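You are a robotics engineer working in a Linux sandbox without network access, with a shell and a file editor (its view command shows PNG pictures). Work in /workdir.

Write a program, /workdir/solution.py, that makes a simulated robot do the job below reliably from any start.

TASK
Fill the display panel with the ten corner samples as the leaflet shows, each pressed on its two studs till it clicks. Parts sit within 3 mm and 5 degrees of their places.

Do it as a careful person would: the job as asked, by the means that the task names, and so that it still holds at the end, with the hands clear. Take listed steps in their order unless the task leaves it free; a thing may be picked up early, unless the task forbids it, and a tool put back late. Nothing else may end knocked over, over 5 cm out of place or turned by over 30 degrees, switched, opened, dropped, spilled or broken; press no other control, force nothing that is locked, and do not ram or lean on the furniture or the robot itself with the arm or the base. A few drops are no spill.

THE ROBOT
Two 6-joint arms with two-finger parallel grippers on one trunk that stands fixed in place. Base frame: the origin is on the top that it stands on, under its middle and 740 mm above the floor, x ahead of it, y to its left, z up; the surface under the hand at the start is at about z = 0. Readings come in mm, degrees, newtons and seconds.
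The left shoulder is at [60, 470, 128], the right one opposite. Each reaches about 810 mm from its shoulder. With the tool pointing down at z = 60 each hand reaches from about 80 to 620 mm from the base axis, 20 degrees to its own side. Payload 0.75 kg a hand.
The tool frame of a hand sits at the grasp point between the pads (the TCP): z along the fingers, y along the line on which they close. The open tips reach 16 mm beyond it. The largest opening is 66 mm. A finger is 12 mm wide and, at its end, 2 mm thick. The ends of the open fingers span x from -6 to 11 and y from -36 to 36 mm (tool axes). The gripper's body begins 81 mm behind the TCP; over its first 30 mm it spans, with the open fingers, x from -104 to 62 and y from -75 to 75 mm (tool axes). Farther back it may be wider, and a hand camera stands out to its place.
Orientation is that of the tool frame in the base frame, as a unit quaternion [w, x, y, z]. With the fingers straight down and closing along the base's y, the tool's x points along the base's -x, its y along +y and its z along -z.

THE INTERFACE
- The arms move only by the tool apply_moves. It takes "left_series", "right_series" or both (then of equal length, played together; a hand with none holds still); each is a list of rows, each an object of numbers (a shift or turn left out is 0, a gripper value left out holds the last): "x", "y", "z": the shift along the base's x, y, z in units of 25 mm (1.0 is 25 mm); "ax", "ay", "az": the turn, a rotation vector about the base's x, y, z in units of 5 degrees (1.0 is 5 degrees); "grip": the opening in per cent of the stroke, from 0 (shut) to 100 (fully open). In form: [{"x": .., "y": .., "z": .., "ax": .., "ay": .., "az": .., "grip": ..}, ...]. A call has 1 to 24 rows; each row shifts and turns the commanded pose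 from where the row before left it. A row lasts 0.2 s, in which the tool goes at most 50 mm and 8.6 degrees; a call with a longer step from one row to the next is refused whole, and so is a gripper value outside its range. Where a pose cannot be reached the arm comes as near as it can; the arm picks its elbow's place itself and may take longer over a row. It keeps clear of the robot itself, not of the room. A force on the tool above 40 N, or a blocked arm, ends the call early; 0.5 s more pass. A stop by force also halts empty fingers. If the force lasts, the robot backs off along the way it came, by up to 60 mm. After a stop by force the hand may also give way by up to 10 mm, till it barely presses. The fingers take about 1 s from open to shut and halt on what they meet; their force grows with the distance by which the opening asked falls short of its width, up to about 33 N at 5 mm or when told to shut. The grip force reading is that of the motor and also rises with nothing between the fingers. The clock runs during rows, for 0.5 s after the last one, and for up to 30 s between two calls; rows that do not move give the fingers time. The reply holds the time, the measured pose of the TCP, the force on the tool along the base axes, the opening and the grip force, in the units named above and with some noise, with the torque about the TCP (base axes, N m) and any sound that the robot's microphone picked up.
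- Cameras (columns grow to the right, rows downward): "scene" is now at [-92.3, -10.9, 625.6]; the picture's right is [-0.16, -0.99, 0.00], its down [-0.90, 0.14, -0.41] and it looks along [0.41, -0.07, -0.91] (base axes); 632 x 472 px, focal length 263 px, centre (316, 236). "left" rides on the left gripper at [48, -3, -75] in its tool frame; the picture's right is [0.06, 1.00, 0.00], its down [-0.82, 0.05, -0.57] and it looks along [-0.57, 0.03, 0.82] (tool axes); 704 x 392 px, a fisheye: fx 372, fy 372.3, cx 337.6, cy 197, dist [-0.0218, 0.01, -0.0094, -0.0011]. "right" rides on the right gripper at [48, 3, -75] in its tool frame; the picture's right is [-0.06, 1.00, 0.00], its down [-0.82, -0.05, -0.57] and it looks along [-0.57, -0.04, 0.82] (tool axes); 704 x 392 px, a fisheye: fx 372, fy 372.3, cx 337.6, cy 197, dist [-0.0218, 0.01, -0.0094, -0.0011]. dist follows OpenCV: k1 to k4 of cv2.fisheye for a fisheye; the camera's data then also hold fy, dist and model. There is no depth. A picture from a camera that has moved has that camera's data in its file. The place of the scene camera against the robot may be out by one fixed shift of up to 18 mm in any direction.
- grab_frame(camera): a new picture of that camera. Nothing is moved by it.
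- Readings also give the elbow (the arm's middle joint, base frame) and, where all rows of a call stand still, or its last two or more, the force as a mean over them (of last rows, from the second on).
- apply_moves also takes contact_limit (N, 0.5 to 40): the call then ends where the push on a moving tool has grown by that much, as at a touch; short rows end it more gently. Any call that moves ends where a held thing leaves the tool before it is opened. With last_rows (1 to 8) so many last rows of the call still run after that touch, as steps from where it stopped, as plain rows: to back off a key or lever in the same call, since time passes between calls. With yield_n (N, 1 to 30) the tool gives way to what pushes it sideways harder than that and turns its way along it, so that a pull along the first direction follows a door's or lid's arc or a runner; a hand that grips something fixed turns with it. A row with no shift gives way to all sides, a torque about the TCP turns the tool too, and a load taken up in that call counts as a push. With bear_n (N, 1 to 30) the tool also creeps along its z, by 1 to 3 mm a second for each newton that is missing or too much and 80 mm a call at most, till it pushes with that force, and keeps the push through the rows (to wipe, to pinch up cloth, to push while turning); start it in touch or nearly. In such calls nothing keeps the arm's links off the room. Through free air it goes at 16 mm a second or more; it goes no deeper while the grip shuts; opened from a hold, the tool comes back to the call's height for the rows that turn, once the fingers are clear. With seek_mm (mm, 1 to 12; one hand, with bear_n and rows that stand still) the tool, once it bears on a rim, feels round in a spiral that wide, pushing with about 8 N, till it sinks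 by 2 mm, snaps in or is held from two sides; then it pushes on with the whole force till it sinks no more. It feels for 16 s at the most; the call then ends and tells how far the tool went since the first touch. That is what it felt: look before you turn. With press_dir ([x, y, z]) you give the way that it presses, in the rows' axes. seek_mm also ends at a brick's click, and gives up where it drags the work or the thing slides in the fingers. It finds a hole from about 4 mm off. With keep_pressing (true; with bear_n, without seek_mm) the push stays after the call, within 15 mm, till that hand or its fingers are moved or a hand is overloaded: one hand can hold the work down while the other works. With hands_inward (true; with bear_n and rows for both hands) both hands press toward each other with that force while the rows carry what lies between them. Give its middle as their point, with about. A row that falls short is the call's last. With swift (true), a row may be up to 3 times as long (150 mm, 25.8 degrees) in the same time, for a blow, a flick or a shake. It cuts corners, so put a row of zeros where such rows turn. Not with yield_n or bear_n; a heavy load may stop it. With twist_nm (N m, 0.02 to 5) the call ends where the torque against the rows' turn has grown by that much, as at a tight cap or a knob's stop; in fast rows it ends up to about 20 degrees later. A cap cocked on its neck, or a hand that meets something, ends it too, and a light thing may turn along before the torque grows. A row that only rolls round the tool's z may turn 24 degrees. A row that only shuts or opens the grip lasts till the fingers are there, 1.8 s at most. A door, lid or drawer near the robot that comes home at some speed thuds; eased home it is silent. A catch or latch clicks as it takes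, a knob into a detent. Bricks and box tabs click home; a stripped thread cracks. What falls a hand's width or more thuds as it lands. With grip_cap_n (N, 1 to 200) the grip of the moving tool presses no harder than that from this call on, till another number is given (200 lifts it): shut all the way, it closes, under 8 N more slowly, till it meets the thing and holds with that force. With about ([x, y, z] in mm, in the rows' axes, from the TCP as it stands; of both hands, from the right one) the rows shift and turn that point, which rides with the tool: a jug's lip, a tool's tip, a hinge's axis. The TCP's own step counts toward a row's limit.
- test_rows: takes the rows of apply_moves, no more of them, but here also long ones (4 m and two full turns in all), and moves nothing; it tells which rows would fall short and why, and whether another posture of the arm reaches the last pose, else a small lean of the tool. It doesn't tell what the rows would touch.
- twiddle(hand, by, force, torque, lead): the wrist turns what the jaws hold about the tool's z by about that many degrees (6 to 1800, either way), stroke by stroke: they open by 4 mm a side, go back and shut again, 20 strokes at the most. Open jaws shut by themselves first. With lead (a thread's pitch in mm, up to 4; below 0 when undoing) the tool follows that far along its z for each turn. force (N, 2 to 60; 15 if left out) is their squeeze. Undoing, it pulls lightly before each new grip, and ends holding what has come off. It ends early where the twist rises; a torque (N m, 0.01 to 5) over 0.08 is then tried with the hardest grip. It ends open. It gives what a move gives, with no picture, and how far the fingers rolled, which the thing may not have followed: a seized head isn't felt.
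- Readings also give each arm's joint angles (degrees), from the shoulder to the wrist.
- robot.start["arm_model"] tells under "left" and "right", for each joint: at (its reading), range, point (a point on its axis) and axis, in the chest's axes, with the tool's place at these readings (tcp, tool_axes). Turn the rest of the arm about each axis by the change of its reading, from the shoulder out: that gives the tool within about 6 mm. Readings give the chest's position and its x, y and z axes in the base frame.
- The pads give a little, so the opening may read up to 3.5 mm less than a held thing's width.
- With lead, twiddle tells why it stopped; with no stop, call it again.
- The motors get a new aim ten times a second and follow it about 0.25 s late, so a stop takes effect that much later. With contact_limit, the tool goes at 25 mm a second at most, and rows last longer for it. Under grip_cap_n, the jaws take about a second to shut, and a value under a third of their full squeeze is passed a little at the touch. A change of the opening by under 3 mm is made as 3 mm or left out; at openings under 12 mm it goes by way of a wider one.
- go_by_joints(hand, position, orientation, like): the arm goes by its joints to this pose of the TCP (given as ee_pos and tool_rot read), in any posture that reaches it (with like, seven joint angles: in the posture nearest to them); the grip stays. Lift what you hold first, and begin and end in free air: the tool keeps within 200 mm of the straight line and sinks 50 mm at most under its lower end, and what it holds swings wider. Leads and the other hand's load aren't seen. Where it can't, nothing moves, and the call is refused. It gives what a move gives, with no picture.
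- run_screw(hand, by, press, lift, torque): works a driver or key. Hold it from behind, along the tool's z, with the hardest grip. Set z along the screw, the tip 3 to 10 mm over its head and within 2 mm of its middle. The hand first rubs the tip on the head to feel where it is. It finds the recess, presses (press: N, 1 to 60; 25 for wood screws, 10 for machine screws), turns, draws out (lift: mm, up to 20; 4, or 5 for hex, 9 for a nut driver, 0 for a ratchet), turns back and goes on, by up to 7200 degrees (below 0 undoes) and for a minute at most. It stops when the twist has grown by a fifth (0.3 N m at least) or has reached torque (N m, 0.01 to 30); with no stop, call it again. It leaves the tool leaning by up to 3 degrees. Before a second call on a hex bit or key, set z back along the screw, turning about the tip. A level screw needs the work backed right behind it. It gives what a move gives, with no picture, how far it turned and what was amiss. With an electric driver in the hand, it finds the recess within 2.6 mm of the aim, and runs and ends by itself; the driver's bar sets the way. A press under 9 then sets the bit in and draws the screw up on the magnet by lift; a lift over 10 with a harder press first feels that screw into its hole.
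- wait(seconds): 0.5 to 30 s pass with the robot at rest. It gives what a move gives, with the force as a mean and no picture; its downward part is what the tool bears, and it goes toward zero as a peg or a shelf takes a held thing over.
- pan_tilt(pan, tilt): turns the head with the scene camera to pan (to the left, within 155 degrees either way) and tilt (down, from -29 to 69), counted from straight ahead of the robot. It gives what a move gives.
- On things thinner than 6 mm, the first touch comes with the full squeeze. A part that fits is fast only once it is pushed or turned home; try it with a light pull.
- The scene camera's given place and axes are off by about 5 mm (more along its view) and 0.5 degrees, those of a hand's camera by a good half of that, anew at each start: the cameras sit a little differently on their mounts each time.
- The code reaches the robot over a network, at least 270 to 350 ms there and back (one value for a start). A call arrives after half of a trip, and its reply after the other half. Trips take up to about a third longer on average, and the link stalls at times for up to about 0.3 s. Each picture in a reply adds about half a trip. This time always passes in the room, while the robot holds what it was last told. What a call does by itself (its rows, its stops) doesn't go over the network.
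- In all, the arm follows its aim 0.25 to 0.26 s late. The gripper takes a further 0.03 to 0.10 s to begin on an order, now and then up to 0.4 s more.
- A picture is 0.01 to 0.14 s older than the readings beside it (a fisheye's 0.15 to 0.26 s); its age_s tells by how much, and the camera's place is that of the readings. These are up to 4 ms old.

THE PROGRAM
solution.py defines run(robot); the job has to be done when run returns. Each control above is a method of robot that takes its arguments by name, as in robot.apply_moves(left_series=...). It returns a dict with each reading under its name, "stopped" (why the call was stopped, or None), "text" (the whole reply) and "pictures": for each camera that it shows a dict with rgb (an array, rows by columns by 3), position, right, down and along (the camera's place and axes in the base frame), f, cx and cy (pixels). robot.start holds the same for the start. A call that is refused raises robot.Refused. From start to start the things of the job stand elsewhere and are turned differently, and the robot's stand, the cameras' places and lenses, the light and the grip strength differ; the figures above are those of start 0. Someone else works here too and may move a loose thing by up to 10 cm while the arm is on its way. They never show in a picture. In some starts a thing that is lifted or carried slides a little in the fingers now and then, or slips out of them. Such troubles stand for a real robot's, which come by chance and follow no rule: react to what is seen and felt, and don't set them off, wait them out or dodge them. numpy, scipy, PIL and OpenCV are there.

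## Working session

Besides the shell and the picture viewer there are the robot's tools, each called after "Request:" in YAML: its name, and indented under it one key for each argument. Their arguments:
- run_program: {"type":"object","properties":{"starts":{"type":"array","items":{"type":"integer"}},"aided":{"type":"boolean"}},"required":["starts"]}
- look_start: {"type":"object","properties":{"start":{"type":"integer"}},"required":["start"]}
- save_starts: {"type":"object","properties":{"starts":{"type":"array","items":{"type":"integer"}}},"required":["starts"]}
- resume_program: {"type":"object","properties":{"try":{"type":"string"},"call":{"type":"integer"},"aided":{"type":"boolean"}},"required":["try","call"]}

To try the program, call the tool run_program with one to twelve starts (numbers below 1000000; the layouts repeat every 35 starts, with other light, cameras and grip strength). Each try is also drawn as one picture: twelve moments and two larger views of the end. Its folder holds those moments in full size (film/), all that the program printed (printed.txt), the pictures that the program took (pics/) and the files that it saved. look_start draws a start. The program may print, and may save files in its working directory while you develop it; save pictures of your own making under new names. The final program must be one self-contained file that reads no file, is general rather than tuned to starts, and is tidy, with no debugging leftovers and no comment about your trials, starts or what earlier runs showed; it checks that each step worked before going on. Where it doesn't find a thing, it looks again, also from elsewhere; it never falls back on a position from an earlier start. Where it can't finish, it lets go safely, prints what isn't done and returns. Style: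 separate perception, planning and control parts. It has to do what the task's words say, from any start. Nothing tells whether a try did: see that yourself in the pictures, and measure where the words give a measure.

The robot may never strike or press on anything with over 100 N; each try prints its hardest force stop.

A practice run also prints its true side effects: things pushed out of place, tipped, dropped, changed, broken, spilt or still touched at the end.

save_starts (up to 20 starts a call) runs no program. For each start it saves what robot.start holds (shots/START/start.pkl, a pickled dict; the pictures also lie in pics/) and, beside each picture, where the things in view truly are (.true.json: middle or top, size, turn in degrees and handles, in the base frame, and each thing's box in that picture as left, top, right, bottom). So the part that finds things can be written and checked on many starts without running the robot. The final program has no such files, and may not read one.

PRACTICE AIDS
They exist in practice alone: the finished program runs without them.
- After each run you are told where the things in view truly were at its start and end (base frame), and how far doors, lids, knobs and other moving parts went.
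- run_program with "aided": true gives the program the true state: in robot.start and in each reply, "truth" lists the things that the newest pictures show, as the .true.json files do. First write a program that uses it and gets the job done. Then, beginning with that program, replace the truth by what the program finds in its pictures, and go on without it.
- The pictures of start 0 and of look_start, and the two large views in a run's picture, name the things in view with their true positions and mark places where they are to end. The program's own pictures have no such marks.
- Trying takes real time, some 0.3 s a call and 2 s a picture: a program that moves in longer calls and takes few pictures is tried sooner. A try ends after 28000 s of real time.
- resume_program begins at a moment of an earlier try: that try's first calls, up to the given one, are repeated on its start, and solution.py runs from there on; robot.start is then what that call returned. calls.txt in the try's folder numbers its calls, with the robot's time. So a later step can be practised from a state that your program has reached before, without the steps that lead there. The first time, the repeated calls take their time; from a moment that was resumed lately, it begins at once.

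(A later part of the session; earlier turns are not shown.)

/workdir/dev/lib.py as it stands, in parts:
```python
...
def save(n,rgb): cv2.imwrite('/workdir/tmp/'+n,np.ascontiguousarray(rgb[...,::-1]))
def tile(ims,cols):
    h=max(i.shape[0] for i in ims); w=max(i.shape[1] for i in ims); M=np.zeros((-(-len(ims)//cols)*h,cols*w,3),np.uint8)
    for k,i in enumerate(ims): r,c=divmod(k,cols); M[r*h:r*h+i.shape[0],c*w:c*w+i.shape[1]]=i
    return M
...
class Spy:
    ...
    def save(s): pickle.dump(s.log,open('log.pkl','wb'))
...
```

```bash
cd /workdir; cat src/c_planning.py src/d_control.py; cat dev/lib.py; cat solution.py
```

```text
# ======================================================================
# Planning
# ======================================================================

# The leaflet's steps in their order: sample, row from the far end, column (1 left, -1 right).
LEAFLET = [("blue", 0, -1), ("gold", 0, 1), ("silver", 1, -1), ("black", 1, 1), ("brown", 2, -1),
           ("red", 2, 1), ("pink", 3, -1), ("white", 3, 1), ("orange", 4, -1), ("green", 4, 1)]

STROKE = 66.0
TIP = 17.0
TIP_GAP = 4.5
BOARD_HALF, BOARD_TOP = np.array([165.0, 430.0]), 9.0
DOWN = pose(turn=(0, 180, 0))


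@dataclass
class Sample:
    name: str
    row: int
    column: int
    place: np.ndarray = None
    seated: bool = False

    @property
    def moulding(self):
        return MOULDINGS[self.name]

    @property
    def seat(self):
        """Where the sample belongs, in the panel's frame."""
        return flat_pose(*stud_middle(self.row, self.column), 135) @ pose((-HOLE.mean(), -HOLE.mean(), 0))


class Solids:
    """Boxes with rounded upright edges, to keep clear of."""

    def __init__(self):
        self.backs, self.halves, self.radii = [], [], []

    def add(self, place, low, high, radius=0.0):
        low, high = np.array(low, float), np.array(high, float)
        self.backs.append(invert(place @ pose((low + high) / 2)))
        self.halves.append((high - low) / 2)
        self.radii.append(radius)

    def add_sample(self, moulding, place):
        self.add(place, (0, 0, 0), (LEG, moulding.width, moulding.height))
        self.add(place, (0, 0, 0), (moulding.width, LEG, moulding.height))

    def distances(self, points):
        """From each point to the nearest solid; below zero inside one."""
        backs = np.array(self.backs)
        out = np.abs(points @ backs[:, :3, :3].transpose(0, 2, 1) + backs[:, None, :3, 3]) - np.array(self.halves)[:, None]
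        level = np.linalg.norm(np.maximum(out[..., :2], 0), axis=2) + np.minimum(out[..., :2].max(2), 0)
        level -= np.array(self.radii)[:, None]
        up = out[..., 2]
        return (np.hypot(np.maximum(level, 0), np.maximum(up, 0)) + np.minimum(np.maximum(level, up), 0)).min(0)


def hand_spheres(opening):
    """The hand as spheres (x, y, z, radius) in the tool's frame; the radii include a safe gap."""
    spheres = []
    for side, behind in product((1, -1), (0, 5, 10, 16, 24, 34, 46, 60, 76)):
        thickness = 2 + 0.4 * behind
        for x, y in product((-6, 0, 6 + min(behind / 6, 5)), (0, thickness)):
            spheres.append((x, side * (opening / 2 + y), TIP - behind, 1.5 + behind / 12))
    spheres += [(x, y, z, 12) for x, y, z in grid((-25, 25), span(75, 25), (-85, -120))]
    spheres += [(x, y, z, 12) for x, y, z in grid((-100, -75, 58), (-20, 20), (-85, -120))]
    return np.array(spheres)


def sample_spheres(moulding, gap):
    along = np.linspace(0, LEG, 7)
    leg = grid(along, (0, moulding.width), (0, moulding.height))
    return np.c_[np.r_[leg, leg[:, [1, 0, 2]]], np.full(2 * len(leg), gap)]


@dataclass
class Grasp:
    """Which arm holds a sample, and the tool's pose in the sample's frame."""
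    side: str
    hold: np.ndarray
    flipped: bool
    cost: float = 0.0


def holds(moulding):
    """Ways to pinch a leg across its width: (tool in the sample's frame, camera at the leg's end?, cost)."""
    for leg, flipped, lean in product((0, 1), (False, True), (0, 10, 20, 28)):
        along = moulding.width + 15 if not flipped else 42
        tips = np.array([along, moulding.width / 2, TIP_GAP + 6 * np.sin(np.radians(lean))])
        upright = flat_pose(*(tips[[1, 0, 2]] if leg else tips), 90 * leg)
        hold = upright @ pose(turn=(0, lean, 0)) @ pose(turn=(0, 0, 180 * flipped)) @ DOWN @ pose((0, 0, -TIP))
        yield hold, flipped, 2.0 * flipped + (lean / 14) ** 2


class Planner:
    """Chooses grasps and routes, in true poses, that the arms reach and that touch nothing."""

    CARRY = 14.0

    def __init__(self, calibration, samples):
        self.calibration, self.samples = calibration, samples
        self.board = None

    def solids(self, without=None):
        """The room as known: what lies on the board, and zones round the board where things stand."""
        solids, board, panel = Solids(), self.board, self.calibration.panel()
        (x, y), far = BOARD_HALF, 900
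        solids.add(np.eye(4), (-far, -far, -50), (far, far, 0))
        solids.add(board, (-x, -y, -50), (x, y, 0))
        solids.add(panel, (*-PANEL_HALF, -50), (*PANEL_HALF, 0))
        solids.add(board, (-far, -far, -50), (far, -y - 158, far))
        solids.add(board, (-55, y + 15, -50), (far, far, 81))
        solids.add(board, (-30, y + 40, -50), (far, far, 105))
        solids.add(board @ pose((x + 17, 0, 0), (0, 25, 0)), (0, -255, -50), (100, 305, 300))
        solids.add(np.eye(4), (0, 0, 0), (0, 0, far), 45)
        for linkage in self.calibration.linkages.values():
            foot = pose((*linkage.shoulder[:2], 0))
            solids.add(foot, (-60, -60, 0), (52, 60, 20), 55)
            solids.add(foot, (0, 0, 0), (0, 0, 140), 72)
        for sample in self.samples:
            if sample is not without and (sample.seated or sample.place is not None):
                solids.add_sample(sample.moulding, panel @ sample.seat if sample.seated else sample.place)
        return solids

    def clearance(self, solids, side, tool, spheres):
        """The least gap that the arm and these spheres, which ride with the tool, leave."""
        linkage = self.calibration.linkages[side]
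        joints = linkage.joints(tool)
        _, points, _ = linkage.chain(joints)
        corner = transform(pose(linkage.shoulder, (0, 0, joints[0])) @ pose(turn=(0, joints[1], 0)), (0, 0, 300))
        centres = np.vstack([transform(tool, spheres[:, :3]), corner, points[2], points[4]])
        return (solids.distances(centres) - np.r_[spheres[:, 3], 58, 58, 58]).min()

    def margin(self, side, *tools):
        linkage = self.calibration.linkages[side]
        return min(linkage.margin(self.calibration.read_joints(side, tool)) for tool in tools)

    def carry_height(self):
        """How high a carried sample's underside goes."""
        tops = [sample.moulding.height for sample in self.samples if sample.seated]
        return PANEL_TOP + max(tops, default=STUD_HEIGHT) + self.CARRY

    @staticmethod
    def viewpoint(tool):
        """Where the hand's camera sees the sample that the tool is to take."""
        return tool @ pose((15, 0, -50))

    def stand_cost(self, solids, side, tool, opening, *also):
        """How tight it is to stand at a pose and above it; infinite where it can't be done."""
        margin = self.margin(side, tool, *also)
        if margin < 3:
            return np.inf
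        gap = min(self.clearance(solids, side, where, hand_spheres(opening)) for where in (tool, *also))
        return np.inf if gap < -1.5 else 3 * max(0, 1 - margin / 14) ** 2 + 2 * max(0, 1 - gap / 2)

    def grasps(self, sample, start, goal):
        """The grasps that take a sample at one pose and put it down at another, best first."""
        solids, width, found = self.solids(sample), sample.moulding.width, []
        for side, (hold, flipped, cost) in product(self.calibration.linkages, holds(sample.moulding)):
            taking = start @ hold
            cost += self.stand_cost(solids, side, taking, width + 14, raised(taking, 25), self.viewpoint(taking))
            if goal is not None and np.isfinite(cost):
                cost += self.stand_cost(solids, side, goal @ hold, width + 5, raised(goal @ hold, 36))
            if np.isfinite(cost):
                found.append(Grasp(side, hold, flipped, cost))
        return sorted(found, key=lambda grasp: grasp.cost)

    def route(self, side, start, goal, spheres, least_height, without=None):
        """Poses that lead from start to goal: up, across, if need be by way of the open board, and down."""
        linkage, solids = self.calibration.linkages[side], self.solids(without)
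        hub = transform(self.board, (-20, 220 * np.sign(linkage.shoulder[1]), 0))
        best, widest = None, -np.inf
        for extra, share in product((0, 30, 70), (None, 0.5, 0.0, 1.0)):
            ends = [raised(end, max(0, least_height + extra - end[2, 3])) for end in (start, goal)]
            stops = list(ends)
            if share is not None:
                first, last = (self.calibration.read_joints(side, end) for end in ends)
                stops.insert(1, self.over_hub(side, first + share * (last - first), (*hub[:2], least_height + extra)))
            gap = min(self.leg_clearance(solids, side, a, b, spheres) for a, b in zip(stops, stops[1:]))
            if gap > widest + 0.5 or best is None:
                best, widest = stops, gap
            if gap > 2:
                break
        return best + [goal]

    def over_hub(self, side, joints, position):
        """An upright tool at a position, with its roll joint as in this posture."""
        linkage = self.calibration.linkages[side]
        upright = linkage.joints(frame(DOWN[:3, :3], position))
        return self.calibration.true_tool(side, linkage.tool(np.r_[upright[:5], joints[5]]))

    def leg_clearance(self, solids, side, start, goal, spheres):
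        linkage = self.calibration.linkages[side]
        first, last = (self.calibration.read_joints(side, end) for end in (start, goal))
        gap = np.inf
        for read in linkage.between(first, last, 12, 30):
            if linkage.margin(linkage.joints(read)) < -4:
                return -99
            gap = min(gap, self.clearance(solids, side, self.calibration.true_tool(side, read), spheres))
        return gap


# ======================================================================
# Control
# ======================================================================

class Arm:
    """Moves one arm in read poses, making up for the sag and friction of its joints."""

    ROW_SHIFT, ROW_TURN, ROWS = 45.0, 8.2, 24
    FRICTION = np.array([0.15, 0.55, 0.30, 0.25, 0.22, 0.25])
    NEAR = np.array([0.04, 0.08, 0.08, 0.10, 0.10, 0.15])
    SAG = np.array([0.0, -0.8, -1.2, 0.0, 0.0, 0.0])
    GIVE = np.array([0.13, 0.13, 0.13, 0.5, 0.5, 0.5])

    def __init__(self, robot, side):
        self.robot, self.side = robot, side
        self.linkage = Linkage(robot.start["arm_model"][side], np.array(robot.start["chest position"]))
        self.clicks = 0
        self.bias = np.zeros(6)
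        self.absorb(robot.start)
        self.command = self.read
        self.in_step = False

    def absorb(self, reply):
        """Keep this arm's readings from a reply."""
        w, x, y, z = reply[self.side + "_tool_rot"]
        self.read = frame(Rotation.from_quat([x, y, z, w]).as_matrix(), reply[self.side + "_ee_pos"])
        self.joints = self.linkage.joints(self.read)
        self.force = np.array(reply.get(self.side + "_mean force", reply[self.side + "_contact_force"]))
        self.width = reply[self.side + "_width"]
        self.stopped = reply["stopped"]
        self.clicks += any(word in str(reply.get("heard", "")) for word in ("snap", "click"))
        self.reply = reply

    def sag(self, joints):
        return self.SAG * self.linkage.loads(joints) + self.bias

    def rows(self, start, goal, pace):
        shift = goal[:3, 3] - start[:3, 3]
        turn = step_of(goal @ invert(start))[3:]
        count = int(max(1, np.ceil(np.linalg.norm(shift) / pace), np.ceil(np.linalg.norm(turn) / self.ROW_TURN)))
        values = np.r_[shift / 25, turn / 5] / count
        return [dict(zip(("x", "y", "z", "ax", "ay", "az"), values.tolist())) for _ in range(count)]

    def send(self, commands=(), opening=None, rest=0, pace=ROW_SHIFT, **options):
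        """Lead the command through these poses; False if the robot stopped on the way."""
        rows = []
        for goal in commands:
            rows += self.rows(self.command, goal, pace)
            self.command = goal
        rows += [{} for _ in range(rest)]
        if opening is not None:
            rows = rows or [{}]
            rows[0]["grip"] = float(np.clip(100 * opening / STROKE, 0, 100))
        for first in range(0, len(rows), self.ROWS):
            self.absorb(self.robot.apply_moves(**{self.side + "_series": rows[first:first + self.ROWS]}, **options))
            if self.stopped:
                break
        if self.stopped or "bear_n" in options:
            self.command, self.in_step = self.linkage.tool(self.joints + self.sag(self.joints)), False
        return not self.stopped

    def resync(self):
        """In free air, make the robot's commanded pose a known one again."""
        self.bias = np.zeros(6)
        goal = self.linkage.tool(self.joints + self.sag(self.joints))
        x, y, z, w = Rotation.from_matrix(goal[:3, :3]).as_quat().tolist()
        like = np.insert(self.joints * self.linkage.signs, 2, 0).tolist()
        self.absorb(self.robot.go_by_joints(hand=self.side, position=goal[:3, 3].tolist(),
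                                            orientation=[w, x, y, z], like=like))
        self.command, self.in_step = goal, True

    def aim(self, joints, start):
        """The command that brings the joints from start to these angles."""
        way = np.clip((joints - start) / self.NEAR / 3, -1, 1)
        return joints + self.sag(joints) + self.FRICTION * way

    def learn(self, before):
        """After a free move, see how far the joints rest from their commands."""
        lag = self.linkage.joints(self.command) - self.joints - self.sag(self.joints)
        moved = self.joints - before
        friction = np.where(np.abs(moved) > 3 * self.NEAR, self.FRICTION * np.sign(moved),
                            np.clip(lag, -self.FRICTION, self.FRICTION))
        self.bias += 0.6 * (lag - friction)

    def travel(self, goals, opening=None, rest=1, pace=ROW_SHIFT):
        """Go through read poses in straight lines, turning the way that the joints allow."""
        commands, start, first = [], self.joints, self.linkage.joints(self.command)
        for goal in goals:
            before, joints = start, self.linkage.joints(goal)
            last = self.aim(joints, start)
            commands += self.linkage.between(first, last, 24, 135)
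            start, first = joints, last
        arrived = self.send(commands, opening, rest, pace)
        if arrived:
            self.learn(before)
        return arrived

    def settle(self, goal, across=1.0, up=2.0, tries=4):
        """Correct until the read pose is this near to the goal."""
        for _ in range(tries):
            shift = (goal - self.read)[:3, 3]
            turn = np.linalg.norm(step_of(goal @ invert(self.read))[3:])
            if (np.hypot(*shift[:2]) < across and abs(shift[2]) < up and turn < 0.8) or not self.travel([goal]):
                break

    def pushing(self, joints, force):
        """The command with which the arm, held at these angles, exerts this force."""
        torques = self.linkage.torques(joints, force)
        return self.linkage.tool(joints + self.sag(joints) + self.GIVE * torques
                                 + self.FRICTION * np.clip(torques, -1, 1))
"""Development loader: the program's parts, joined, plus helpers."""
import pickle, glob, json, os, time, sys
ORDER=['a_geometry','b_picture','b_sample','b_panel','b_survey','c_planning','d_control','e_job']
STROKE=66.0
for _n in ORDER:
    _p=f'/workdir/src/{_n}.py'
    if os.path.exists(_p): exec(compile(open(_p).read(),_p,'exec'))
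np.set_printoptions(precision=2,suppress=True,linewidth=220)
def readpose(r,h):
    w,x,y,z=r[h+'_tool_rot']; return frame(Rotation.from_quat([x,y,z,w]).as_matrix(),r[h+'_ee_pos'])
def newcal(st):
    L={h:Linkage(st['arm_model'][h],np.array(st['chest position'])) for h in('left','right')}
    return Calibration(L,{h:invert(readpose(st,h))@Picture(st['pictures'][h]).camera for h in L})
def save(n,rgb): cv2.imwrite('/workdir/tmp/'+n,np.ascontiguousarray(rgb[...,::-1]))
def tile(ims,cols):
    h=max(i.shape[0] for i in ims); w=max(i.shape[1] for i in ims); M=np.zeros((-(-len(ims)//cols)*h,cols*w,3),np.uint8)
    for k,i in enumerate(ims): r,c=divmod(k,cols); M[r*h:r*h+i.shape[0],c*w:c*w+i.shape[1]]=i
    return M
def down(yaw,lean=0): return pose(turn=(0,0,yaw))@pose(turn=(0,180-lean,0))
class Spy:
    """Wraps the robot: logs every call and its reply."""
    def __init__(s,robot):
        s.robot=robot; s.start=robot.start; s.Refused=robot.Refused; s.log=[('start',{},robot.start)]; s.last=robot.start; s.note=None
    def __getattr__(s,n):
        f=getattr(s.robot,n)
        def g(**k):
            r=f(**k); s.log.append((n,dict(k,note=s.note),r)); s.note=None
            if 'left_ee_pos' in r: s.last=r
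            return r
        return g
    def save(s): pickle.dump(s.log,open('log.pkl','wb'))
    def truth(s,n):
        for _,_,r in s.log[::-1]:
            for t in r.get('truth',[]):
                if t['name'].startswith(n): return t
def truepose(t):
    a=t['yaw']+90
    return flat_pose(*t['centre'][:2],t['foot_top_z'][0],a)@flat_pose(t['size'][1]/2,0,0,135)
def crude(pic):
    pic.clear[:]=cv2.erode((cv2.medianBlur(pic.rgb,9).max(2)>55).astype(np.uint8),np.ones((9,9))); return pic
def runlog(n): return pickle.load(open(glob.glob(f'/workdir/runs/{n}*/log.pkl')[0],'rb'))
import sys; sys.path.insert(0,'/workdir/dev')
from lib import *
def run(robot):
    R=Spy(robot)
    try: go(R)
    finally: R.save()
def go(R):
    A={h:Arm(R,h) for h in('left','right')}; C=newcal(R.start)
    c=R.truth('display')['centre']; C.place_panel(flat_pose(*c[:2],25,0),.3,.1)
    S=[Sample(*l) for l in LEAFLET]; P=Planner(C,S); P.board=flat_pose(*c[:2],9,0)
    true=lambda h:C.true_tool(h,A[h].read)
    def pic(h,tag,obs=True,**k):
        R.note=dict(tag=tag,width=A[h].width,seated=[x.name for x in S if x.seated],**k); p=crude(Picture(R.grab_frame(camera=h)['pictures'][h]))
        f=C.observe(h,p,[(x.moulding,x.seat) for x in S if x.seated]) if obs else None
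        R.log[-1][1]['note'].update(camera=C.camera(h,p),mount=C.mount(h),panel=C.panel(),fit=f and (f.count,f.support))
        return f
    def goto(h,g,least=110,sph=None,without=None,**k):
        r=P.route(h,true(h),g,hand_spheres(66) if sph is None else sph,least,without)
        ok=A[h].travel([C.read_tool(h,x) for x in r],**k)
        if not ok: print('STOP',A[h].stopped); A[h].resync()
    def park(h): goto(h,shifted(DOWN,(300,400*(1 if h=='left' else -1),230)),opening=66)
    for h in A: A[h].resync(); park(h)
    R.pan_tilt(pan=0,tilt=58); R.note=dict(tag='scene'); R.grab_frame(camera='scene')
    for x in S: x.place=truepose(R.truth(x.name))
    for h,s in(('left',1),('right',-1)):
        for p,yaw,lean in (((290,10*s,170),0,0),((400,70*s,100),-135*s,0),((260,50*s,90),-45*s,-15)):
            goto(h,shifted(down(yaw,lean),p),rest=2); pic(h,'cal')
        goto(h,shifted(down(0),(290,20*s,75)),75,rest=2)
        for w in(66,44,22,0):
            A[h].send(opening=w,rest=3); pic(h,'fingers')
        park(h)
    for x in S[:int(os.environ.get('N',10))]:
        m=x.moulding; x.place=truepose(R.truth(x.name)); G=P.grasps(x,x.place,C.panel()@x.seat)[0]; h=G.side; a=A[h]; tk=x.place@G.hold
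        k=dict(name=x.name,hold=G.hold)
        print('==',x.name,h,G.flipped,round(180-tilt_of(G.hold)),'t',R.last['t'])
        goto(h,P.viewpoint(tk),opening=66,rest=2); pic(h,'view',False,place=x.place,**k)
        a.travel([C.read_tool(h,raised(tk,22))],opening=m.width+14); a.settle(C.read_tool(h,raised(tk,22)),1.5,3,2); pic(h,'pre',False,place=x.place,**k)
        a.travel([C.read_tool(h,raised(tk,1))],pace=10); a.settle(C.read_tool(h,tk),1.5,2)
        e=(true(h)-tk)[:3,3]; a.send(opening=0); w=a.width
        a.travel([C.read_tool(h,raised(tk,30))]); pic(h,'lifted',False,**k)
        over=raised(C.panel()@x.seat,P.carry_height()-25)@G.hold
        sph=np.r_[hand_spheres(w),np.c_[transform(invert(G.hold),sample_spheres(m,3)[:,:3]),np.full(56,3)]]
        goto(h,over,over[2,3],sph,x,rest=2); f=pic(h,'over',**k)
        t=R.truth(x.name); nom=true(h)@invert(G.hold); tp=truepose(t); d=(tp-nom)[:3,3]
        print(' grasp err',e,'w',w,'panel fit',f and f.count,'in hand',d,round((yaw_of(tp)-yaw_of(nom)+180)%360-180,1),t['tilt'])
        hov=raised(C.panel()@x.seat,10)@G.hold
        a.travel([C.read_tool(h,hov)],pace=12)
        for it in range(3):
            t=R.truth(x.name); pc=np.array(R.truth('display')['centre'][:2]); want=pc+stud_middle(x.row,x.column)[:2]+(35.5-t['size'][1]/2,0)
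            d=want-t['centre'][:2]; dy=-90-t['yaw']
            if np.hypot(*d)<1 and abs(dy)<1: break
            cur=true(h); hov=shifted(frame((pose(turn=(0,0,dy))@cur)[:3,:3],np.r_[cur[:2,3],hov[2,3]]),(*d,0)); a.settle(C.read_tool(h,hov),.8,2,2)
        f=pic(h,'hover',**k); t=R.truth(x.name); t0=R.last['t']; n=a.clicks
        print(' hover off',want-t['centre'][:2],t['yaw'],t['foot_top_z'],'panel fit',f and f.count)
        a.send(rest=6,bear_n=22,seek_mm=4,press_dir=[0,0,-1]); t=R.truth(x.name)
        print(' seek',round(R.last['t']-t0,1),a.clicks-n,a.stopped,[v for kk,v in R.last.items() if 'first touch' in kk],want-t['centre'][:2],t['yaw'],t['tilt'],t['foot_top_z'],a.force)
        pic(h,'pressed',False,**k)
        if a.clicks==n:
            q=a.joints.copy()
            for F in(10,15,20,25,30):
                a.send([a.pushing(q,(0,0,-F))],rest=2); t=R.truth(x.name); print('  push',F,a.force,a.clicks-n,(a.read-a.linkage.tool(q))[:3,3],t['tilt'],t['foot_top_z'],a.stopped or '')
                if a.clicks>n or a.stopped: break
            a.send([a.linkage.tool(a.joints+a.sag(a.joints))])
        a.send(opening=w+6); a.send([raised(a.command,50)]); a.resync(); x.seated=True; C.doubt_panel(.5,.1)
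        t=R.truth(x.name); print(' left at',want-t['centre'][:2],t['yaw'],t['tilt'],t['foot_top_z'],R.truth('display')['centre'],'t',R.last['t'])
        side='left' if x.column>0 else 'right'
        if side!=h: park(h); h=side
        sol=P.solids(); seat=C.panel()@x.seat
        for yaw,lean,aim,dist in((45,30,(10,68,8),100),(-45,30,(68,10,8),100),(0,10,(30,30,8),125),(110,-10,(30,30,8),125),(-110,-10,(30,30,8),125)):
            Rm=down(yaw,lean); cam=Rm@C.mount(h); ray=cam[:3,:3]@unit(np.array([0,-.33,1.]))
            for dd in(dist,dist+15,dist+30,dist+50):
                g=shifted(Rm,transform(seat,aim)-ray*dd-cam[:3,3])
                if P.margin(h,g)>1 and P.clearance(sol,h,g,hand_spheres(66))>4:
                    goto(h,g,95,opening=66,rest=3); pic(h,'shape',name=x.name); break
        park(h); R.note=dict(tag='scene'); R.grab_frame(camera='scene'); R.save()
```

```bash
cd /workdir; cat > tmp/v1.py <<'E'
import sys; sys.path.insert(0,'/workdir/dev')
from lib import *
st,D=pickle.load(open('tmp/d017.pkl','rb'))
for k,d in enumerate(D): print(k,{a:(b if not hasattr(b,'shape') else '.') for a,b in d.items() if a in('i','tag','name','side','h','width')})
print(D[30].keys())
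E
OMP_NUM_THREADS=1 timeout 100 python tmp/v1.py | awk '{printf "%s | ", $0} END {print ""}' | sed "s/'//g" | cut -c1-9000; ls shots/0 shots/0/pics; ls runs
```

```text
0 {tag: cal, width: 66.0, i: 8, side: left} | 1 {tag: cal, width: 66.0, i: 11, side: left} | 2 {tag: cal, width: 66.0, i: 13, side: left} | 3 {tag: fingers, width: 66.0, i: 16, side: left} | 4 {tag: fingers, width: 44.0, i: 18, side: left} | 5 {tag: fingers, width: 22.0, i: 20, side: left} | 6 {tag: fingers, width: 0.0, i: 22, side: left} | 7 {tag: cal, width: 66.0, i: 25, side: right} | 8 {tag: cal, width: 66.0, i: 28, side: right} | 9 {tag: cal, width: 66.0, i: 30, side: right} | 10 {tag: fingers, width: 66.0, i: 33, side: right} | 11 {tag: fingers, width: 44.0, i: 35, side: right} | 12 {tag: fingers, width: 22.0, i: 37, side: right} | 13 {tag: fingers, width: 0.0, i: 39, side: right} | 14 {tag: view, width: 66.0, name: blue, i: 42, side: right} | 15 {tag: pre, width: 36.0, name: blue, i: 44, side: right} | 16 {tag: lifted, width: 19.8, name: blue, i: 48, side: right} | 17 {tag: over, width: 19.8, name: blue, i: 50, side: right} | 18 {tag: hover, width: 19.8, name: blue, i: 52, side: right} | 19 {tag: pressed, width: 19.8, name: blue, i: 54, side: right} | 20 {tag: shape, width: 65.8, name: blue, i: 62, side: right} | 21 {tag: shape, width: 65.8, name: blue, i: 64, side: right} | 22 {tag: shape, width: 65.8, name: blue, i: 66, side: right} | 23 {tag: shape, width: 65.8, name: blue, i: 69, side: right} | 24 {tag: view, width: 66.0, name: gold, i: 73, side: left} | 25 {tag: pre, width: 37.0, name: gold, i: 75, side: left} | 26 {tag: lifted, width: 22.4, name: gold, i: 79, side: left} | 27 {tag: over, width: 22.4, name: gold, i: 82, side: left} | 28 {tag: hover, width: 22.4, name: gold, i: 87, side: left}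 | 29 {tag: pressed, width: 22.4, name: gold, i: 89, side: left} | 30 {tag: shape, width: 66.0, name: gold, i: 94, side: left} | 31 {tag: shape, width: 66.0, name: gold, i: 96, side: left} | 32 {tag: shape, width: 66.0, name: gold, i: 98, side: left} | 33 {tag: view, width: 65.8, name: silver, i: 102, side: right} | 34 {tag: pre, width: 32.8, name: silver, i: 104, side: right} | 35 {tag: lifted, width: 18.4, name: silver, i: 108, side: right} | 36 {tag: over, width: 18.4, name: silver, i: 111, side: right} | 37 {tag: hover, width: 18.4, name: silver, i: 115, side: right} | 38 {tag: pressed, width: 18.4, name: silver, i: 117, side: right} | 39 {tag: shape, width: 66.0, name: silver, i: 126, side: right} | 40 {tag: shape, width: 66.0, name: silver, i: 128, side: right} | 41 {tag: shape, width: 66.0, name: silver, i: 130, side: right} | 42 {tag: shape, width: 66.0, name: silver, i: 132, side: right} | 43 {tag: shape, width: 66.0, name: silver, i: 135, side: right} | 44 {tag: view, width: 66.0, name: black, i: 139, side: left} | 45 {tag: pre, width: 31.0, name: black, i: 143, side: left} | 46 {tag: lifted, width: 16.8, name: black, i: 147, side: left} | 47 {tag: over, width: 16.8, name: black, i: 149, side: left} | 48 {tag: hover, width: 16.8, name: black, i: 154, side: left} | 49 {tag: pressed, width: 16.8, name: black, i: 156, side: left} | 50 {tag: shape, width: 65.6, name: black, i: 166, side: left} | 51 {tag: shape, width: 65.6, name: black, i: 168, side: left} | 52 {tag: shape, width: 65.6, name: black, i: 170, side: left} | 53 {tag: shape, width: 65.6, name: black, i: 173, side: left} | 54 {tag: view, width: 65.6, name: brown, i: 177, side: left} | 55 {tag: pre, width: 37.6, name: brown, i: 180, side: left} | 56 {tag: lifted, width: 22.4, name: brown, i: 185, side: left}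 | 57 {tag: over, width: 22.4, name: brown, i: 187, side: left} | 58 {tag: hover, width: 22.4, name: brown, i: 191, side: left} | 59 {tag: pressed, width: 22.4, name: brown, i: 193, side: left} | 60 {tag: shape, width: 66.0, name: brown, i: 205, side: right} | 61 {tag: shape, width: 66.0, name: brown, i: 207, side: right} | 62 {tag: shape, width: 66.0, name: brown, i: 209, side: right} | 63 {tag: shape, width: 66.0, name: brown, i: 211, side: right} | 64 {tag: shape, width: 66.0, name: brown, i: 214, side: right} | 65 {tag: view, width: 66.0, name: red, i: 218, side: right} | 66 {tag: pre, width: 34.0, name: red, i: 220, side: right} | 67 {tag: lifted, width: 19.2, name: red, i: 225, side: right} | 68 {tag: over, width: 19.2, name: red, i: 229, side: right} | 69 {tag: hover, width: 19.2, name: red, i: 234, side: right} | 70 {tag: pressed, width: 19.2, name: red, i: 236, side: right} | 71 {tag: shape, width: 66.0, name: red, i: 249, side: left} | 72 {tag: shape, width: 66.0, name: red, i: 251, side: left} | 73 {tag: shape, width: 66.0, name: red, i: 253, side: left} | 74 {tag: shape, width: 66.0, name: red, i: 255, side: left} | 75 {tag: shape, width: 66.0, name: red, i: 258, side: left} | 76 {tag: view, width: 66.0, name: pink, i: 262, side: left} | 77 {tag: pre, width: 31.0, name: pink, i: 265, side: left} | 78 {tag: lifted, width: 16.8, name: pink, i: 273, side: left} | 79 {tag: over, width: 17.2, name: pink, i: 275, side: left} | 80 {tag: hover, width: 17.2, name: pink, i: 282, side: left} | 81 {tag: pressed, width: 17.2, name: pink, i: 284, side: left} | 82 {tag: shape, width: 65.2, name: pink, i: 296, side: right} | 83 {tag: shape, width: 65.2, name: pink, i: 298, side: right} | 84 {tag: shape, width: 65.2, name: pink, i: 300, side: right} | 85 {tag: shape, width: 65.2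, name: pink, i: 302, side: right} | 86 {tag: shape, width: 65.2, name: pink, i: 305, side: right} | 87 {tag: view, width: 66.0, name: white, i: 309, side: left} | 88 {tag: pre, width: 35.8, name: white, i: 311, side: left} | 89 {tag: lifted, width: 21.2, name: white, i: 315, side: left} | 90 {tag: over, width: 21.2, name: white, i: 317, side: left} | 91 {tag: hover, width: 24.0, name: white, i: 325, side: left} | 92 {tag: pressed, width: 22.4, name: white, i: 327, side: left} | 93 {tag: shape, width: 66.0, name: white, i: 339, side: left} | 94 {tag: shape, width: 66.0, name: white, i: 341, side: left} | 95 {tag: shape, width: 66.0, name: white, i: 343, side: left} | 96 {tag: shape, width: 66.0, name: white, i: 345, side: left} | 97 {tag: shape, width: 66.0, name: white, i: 348, side: left} | 98 {tag: view, width: 65.2, name: orange, i: 353, side: right} | 99 {tag: pre, width: 35.2, name: orange, i: 355, side: right} | 100 {tag: lifted, width: 0.0, name: orange, i: 362, side: right} | 101 {tag: over, width: 0.0, name: orange, i: 364, side: right} | 102 {tag: hover, width: 0.0, name: orange, i: 372, side: right} | 103 {tag: pressed, width: 0.0, name: orange, i: 374, side: right} | 104 {tag: shape, width: 66.0, name: orange, i: 385, side: right} | 105 {tag: shape, width: 66.0, name: orange, i: 387, side: right} | 106 {tag: shape, width: 66.0, name: orange, i: 389, side: right} | 107 {tag: shape, width: 66.0, name: orange, i: 391, side: right} | 108 {tag: shape, width: 66.0, name: orange, i: 394, side: right} | 109 {tag: view, width: 66.0, name: green, i: 398, side: right} | 110 {tag: pre, width: 34.0, name: green, i: 400, side: right} | 111 {tag: lifted, width: 19.2, name: green, i: 404, side: right} | 112 {tag: over, width: 19.2, name: green, i: 408, side: right} | 113 {tag: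 hover, width: 0.0, name: green, i: 417, side: right} | 114 {tag: pressed, width: 0.0, name: green, i: 419, side: right} | 115 {tag: shape, width: 66.0, name: green, i: 432, side: left} | 116 {tag: shape, width: 66.0, name: green, i: 434, side: left} | 117 {tag: shape, width: 66.0, name: green, i: 436, side: left} | 118 {tag: shape, width: 66.0, name: green, i: 438, side: left} | dict_keys([tag, width, seated, name, camera, mount, panel, fit, i, side, data, truth]) | 
shots/0:
pics
start.pkl

shots/0/pics:
000_left.json
000_left.png
000_left.true.json
000_right.json
000_right.png
000_right.true.json
000_scene.json
000_scene.png
000_scene.true.json
002_start1
004_start0
005_start1
006_start0
007_start0
008_start0
009_start0
010_start0
011_start0
012_start0
013_start0
014_start4
015_start12
016_start12
017_start12
```

```bash
cd /workdir; cat > tmp/v1.py <<'E'
import sys; sys.path.insert(0,'/workdir/dev')
from lib import *
st,D=pickle.load(open('tmp/d017.pkl','rb'))
save('m0.png',tile([D[k]['data']['rgb'] for k in (14,15,16,17,18,19)],2))
save('m1.png',tile([D[k]['data']['rgb'] for k in (44,45,46,47,48,49)],2))
print(D[14]['truth'][:3])
E
OMP_NUM_THREADS=1 timeout 100 python tmp/v1.py; cat runs/017_start12/printed.txt | head -60
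```

```text
[{'name': 'gold corner sample', 'centre': [517.0, 344.0, 19.0], 'size': [107.0, 70.0, 20.0], 'yaw': 42.0, 'tilt': 0, 'foot_top_z': [9.0, 29.0]}, {'name': 'black corner sample', 'centre': [464.0, 210.0, 18.0], 'size': [107.0, 66.0, 18.0], 'yaw': -89.0, 'tilt': 0, 'foot_top_z': [9.0, 27.0]}, {'name': 'red corner sample', 'centre': [358.0, -240.0, 18.0], 'size': [107.0, 68.0, 18.0], 'yaw': -77.0, 'tilt': 0, 'foot_top_z': [9.0, 27.0]}]
== blue right True 0 t 79.8
 grasp err [0.6  0.12 0.91] w 19.8 panel fit 77 in hand [ 0.96 -0.13 -6.73] -0.4 2
 hover off [-0.1  0. ] -90.0 [27.0, 49.0] panel fit 59
 seek 18.5 0 None [[-1.4, -0.6, -1.6]] [0.9 1. ] -90.0 1 [25.0, 46.0] [ 0.53 -1.16  9.12]
  push 10 [ 5.46  4.79 17.58] 0 [-0.1 -0.2 -0.1] 1 [25.0, 46.0] 
  push 15 [ 6.95  6.28 20.34] 1 [ 0.1 -0.2 -1. ] 0 [25.0, 44.0] 
 left at [0.9 1. ] -90.0 0 [25.0, 44.0] [356.0, -15.0, 20.0] t 124.3
== gold left True 0 t 154.1
 grasp err [-0.1  -0.11  0.82] w 22.4 panel fit 89 in hand [-0.43 -2.9   0.95] -0.3 0
 hover off [0.4 0. ] -90.0 [38.0, 59.0] panel fit None
 seek 6.8 1 stopped in row 6 (left hand): it sank and bears again, or is held from two sides; the commanded pose is now the measured one [[-0.7, 1.2, -5.8]] [-0.6  1. ] -90.0 0 [25.0, 45.0] [-2.88  2.25 10.22]
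 left at [-0.6  1. ] -90.0 0 [25.0, 45.0] [357.0, -16.0, 20.0] t 190.1
== silver right False 0 t 210.2
 grasp err [-1.26 -0.5  -0.  ] w 18.4 panel fit 94 in hand [ 0.2  -5.3  -9.35] -1.4 7
 hover off [-0.1  0. ] -90.0 [23.0, 53.0] panel fit 80
 seek 19.0 0 None [[-1.4, -1.7, -4.0]] [1.9 1. ] -90.0 0 [26.0, 43.0] [0.24 0.13 9.39]
  push 10 [ 5.98  2.35 16.51] 0 [-0.2 -0.  -0.1] 0 [26.0, 43.0] 
  push 15 [ 8.09  5.2  19.97] 0 [-0.4 -0.  -0.2] 0 [26.0, 43.0] 
  push 20 [ 9.18  6.06 22.37] 1 [ 0.3  0.4 -1.3] 0 [25.0, 42.0] 
 left at [5.9 5. ] -92.0 0 [26.0, 43.0] [353.0, -20.0, 20.0] t 263.0
== black left False 0 t 299.6
 grasp err [ 0.83 -0.27  0.23] w 16.8 panel fit 114 in hand [-0.48 -1.07 -5.04] -0.5 2
 hover off [-0.6  0. ] -90.0 [29.0, 51.0] panel fit 95
 seek 19.2 0 None [[-1.7, 1.2, -1.4]] [-0.6  0. ] -91.0 0 [26.0, 44.0] [ 0.24 -0.8   8.71]
  push 10 [ 4.66 -4.7  16.38] 0 [-0.2  0.2 -0.3] 0 [26.0, 44.0] 
  push 15 [ 5.11 -5.52 18.4 ] 0 [-0.2  0.2 -0.3] 0 [26.0, 44.0] 
  push 20 [ 3.87 -4.   20.58] 0 [-0.3  0.3 -0.4] 0 [26.0, 44.0] 
  push 25 [ 2.86 -2.9  22.19] 1 [ 0.2  0.5 -1.5] 0 [25.0, 43.0] 
 left at [ 0.4 -2. ] -91.0 0 [25.0, 43.0] [351.0, -17.0, 20.0] t 356.4
== brown left True 10 t 386.9
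 grasp err [ 0.02  0.78 -0.81] w 22.4 panel fit 63 in hand [-0.02 -3.09  0.47] -0.3 1
 hover off [-0.6  0. ] -90.0 [30.0, 50.0] panel fit 60
 seek 15.4 0 stopped in row 6 (left hand): it sank and bears again, or is held from two sides; the commanded pose is now the measured one [[-1.5, -0.3, -5.3]] [1.4 0. ] -91.0 1 [25.0, 47.0] [-0.81  1.6   9.94]
  push 10 [-0.13  0.07 10.34] 0 [-0.2  0.5 -0.1] 1 [25.0, 47.0] 
  push 15 [-1.28  2.22 13.57] 0 [-0.2  0.5 -0.2] 1 [25.0, 47.0] 
  push 20 [-0.67  0.81 16.31] 0 [-0.2  0.3 -0.3] 1 [25.0, 47.0] 
  push 25 [-0.35  0.25 19.1 ] 0 [-0.2  0.4 -0.4] 1 [25.0, 47.0] 
  push 30 [ 2.15 -3.81 23.6 ] 1 [-0.1  0.3 -1.2] 0 [25.0, 45.0] 
 left at [1.4 0. ] -91.0 0 [25.0, 45.0] [351.0, -17.0, 20.0] t 437.7
== red right False 10 t 477.4
 grasp err [-0.24 -0.52  0.06] w 19.2 panel fit 93 in hand [3.05 0.56 0.49] -1.3 1
 hover off [0.4 0. ] -90.0 [36.0, 56.0] panel fit 70
 seek 17.0 0 stopped in row 6 (right hand): it sank and bears again, or is held from two sides; the commanded pose is now the measured one [[-0.5, -1.7, -8.3]] [-0.6  0. ] -91.0 0 [26.0, 45.0] [-0.72 -1.39  9.43]
  push 10 [0.14 0.01 8.73] 0 [ 0.  -0.1  0.1] 0 [26.0, 45.0] 
  push 15 [ 1.09  2.21 12.85] 0 [ 0.  -0.1  0.1] 0 [26.0, 44.0] 
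  push 20 [ 1.6   2.82 17.6 ] 0 [ 0.  -0.1  0.1] 0 [26.0, 44.0] 
  push 25 [ 1.38  3.31 20.81] 0 [-0.1 -0.2  0.1] 0 [26.0, 44.0] 
  push 30 [ 2.05  3.24 22.24] 0 [-0.1 -0.2  0.1] 0 [26.0, 45.0] 
 left at [-0.6  0. ] -91.0 0 [26.0, 44.0] [350.0, -17.0, 20.0] t 541.4
== pink left True 10 t 585.8
 grasp err [-1.02 -0.16 10.07] w 16.8 panel fit None in hand [-10.95   9.82   5.27] 1.5 6
 hover off [ 18.4 -86. ] -89.0 [24.0, 54.0] panel fit None
 seek 17.8 0 None [[-7.6, -2.4, -0.1]] [ 27.4 -84. ] -91.0 5 [25.0, 53.0] [1.53 3.52 9.15]
  push 10 [ 1.8   0.24 17.03] 0 [ 0.   0.1 -0.2] 5 [25.0, 53.0] 
  push 15 [ 1.38  0.6  20.57] 0 [ 0.   0.1 -0.2] 5 [25.0, 53.0] 
  push 20 [ 2.95 -4.41 26.61] 0 [-0.4  0.8 -0.3] 6 [25.0, 53.0] 
  push 25 [ 4.05 -6.44 29.66] 0 [-0.5  0.9 -0.3] 6 [25.0, 53.0] 
  push 30 [ 2.54 -1.96 26.55] 0 [-0.6  1.2 -0.3] 6 [25.0, 53.0] 
 left at [ 28.4 -84. ] -92.0 0 [25.0, 42.0] [386.0, -140.0, 20.0] t 646.7
== white left False 0 t 685.6
```

View /workdir/tmp/m0.png

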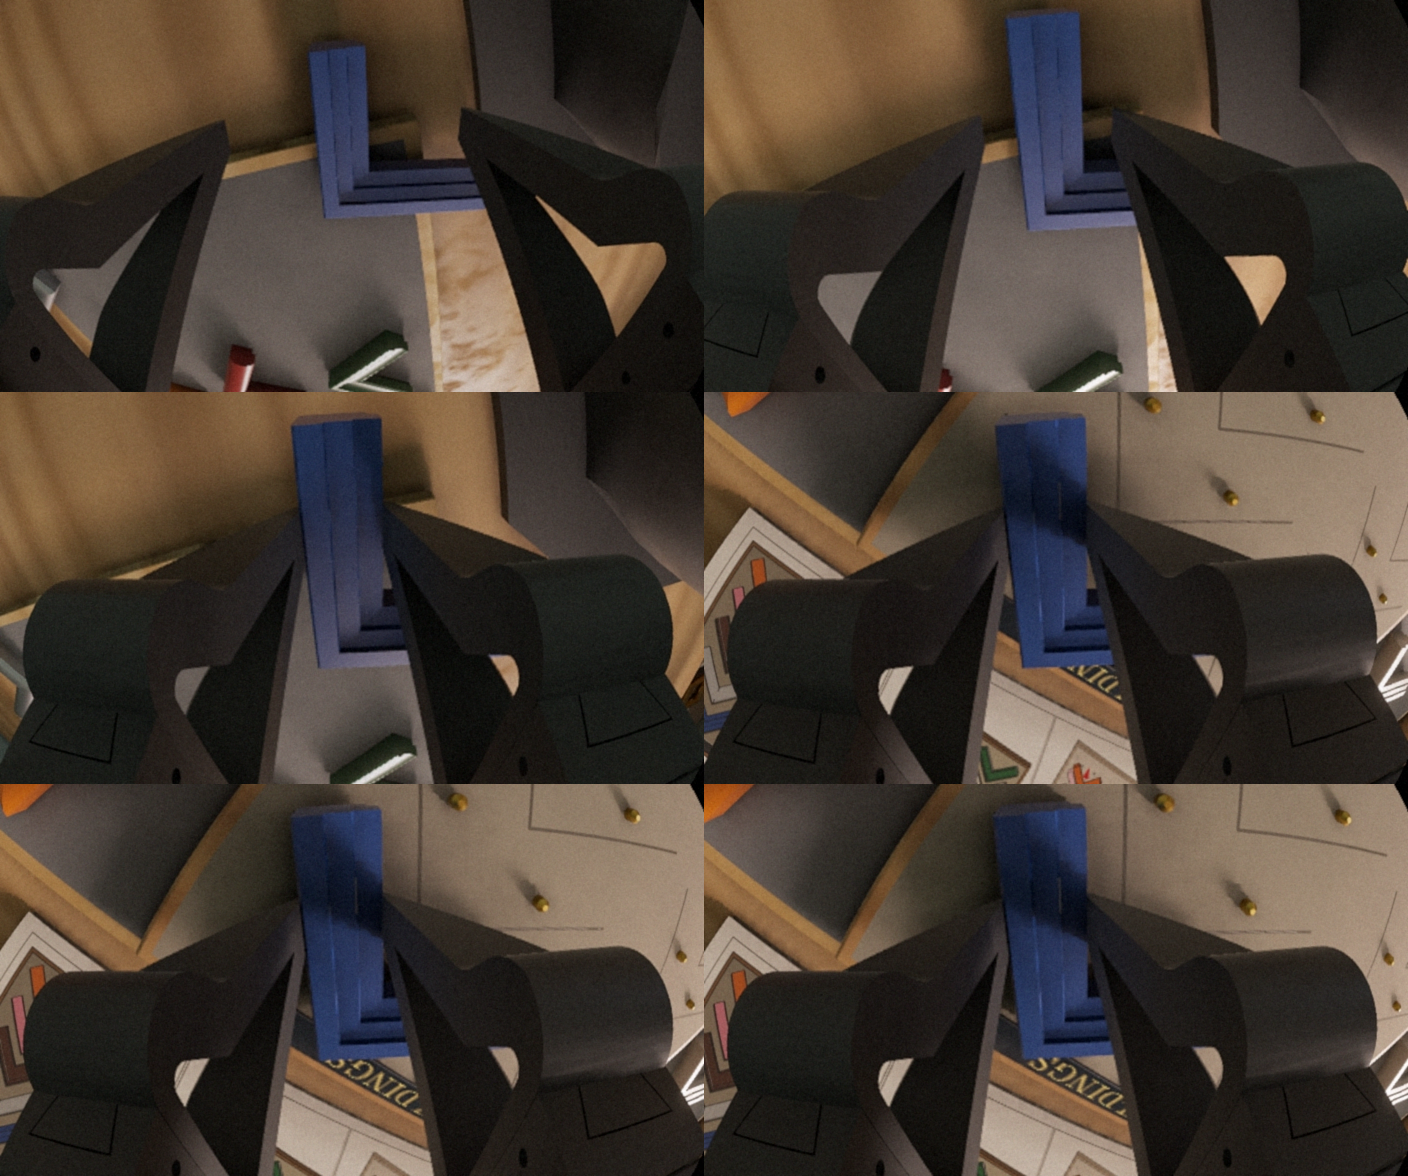

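View /workdir/tmp/m1.png

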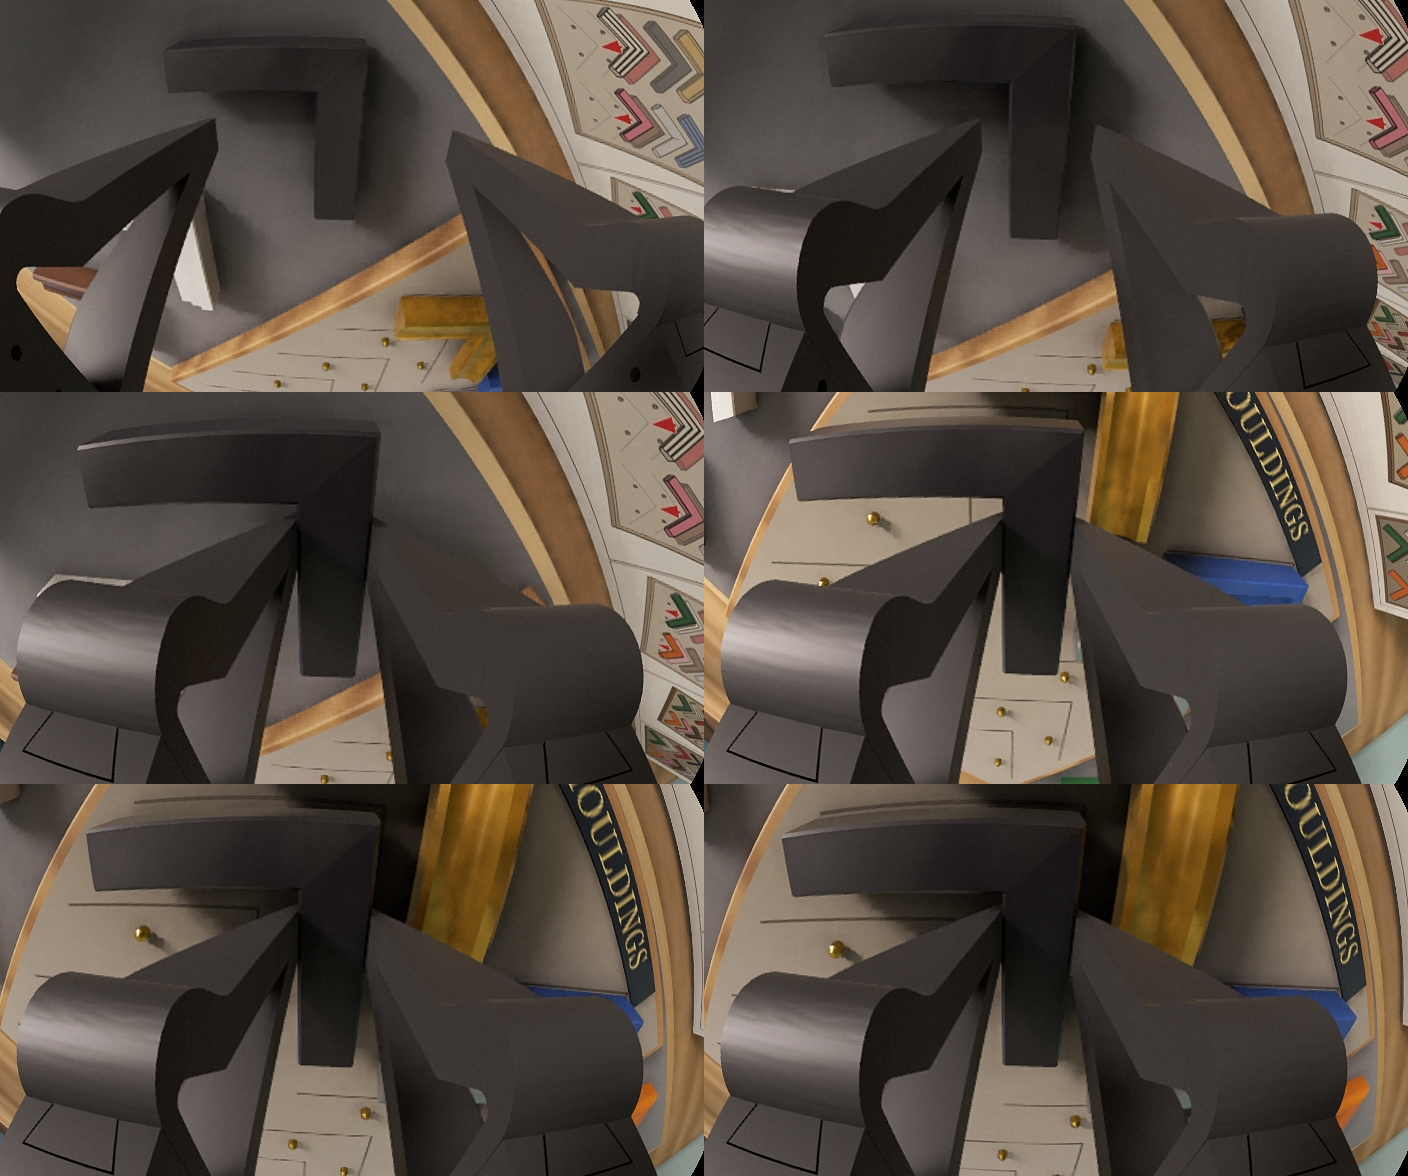

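View /workdir/start0/pics/000_scene.png

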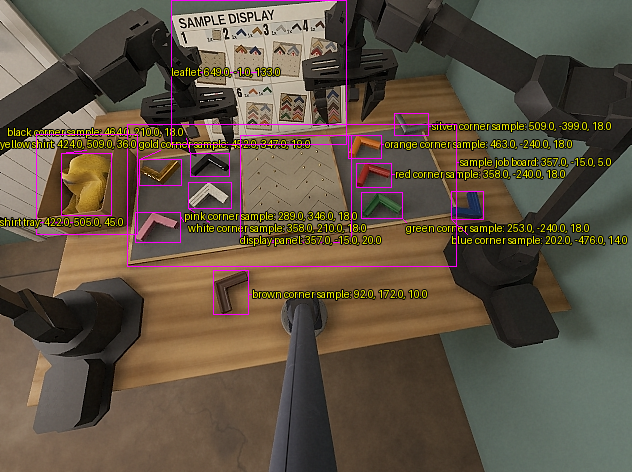

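```bash
cd /workdir; cat > tmp/v1.py <<'E'
import sys; sys.path.insert(0,'/workdir/dev')
from lib import *
import collections
ims=[]; sz=collections.defaultdict(set)
for s in range(40):
    st=pickle.load(open(f'shots/{s}/start.pkl','rb')); ims.append(st['pictures']['scene']['rgb'][60:340,60:560])
    for t in json.load(open(f'shots/{s}/pics/000_scene.true.json')):
        if 'corner' in t['name'] : sz[t['name']].add(tuple(t['size']))
for k,v in sz.items(): print(k,v)
save('m0.png',tile(ims[:20],4)); save('m1.png',tile(ims[20:],4))
E
OMP_NUM_THREADS=1 timeout 100 python tmp/v1.py
```

```text
Traceback (most recent call last):
  File "/workdir/tmp/v1.py", line 8, in <module>
    if 'corner' in t['name'] : sz[t['name']].add(tuple(t['size']))
                   ~^^^^^^^^
TypeError: string indices must be integers, not 'str'
```

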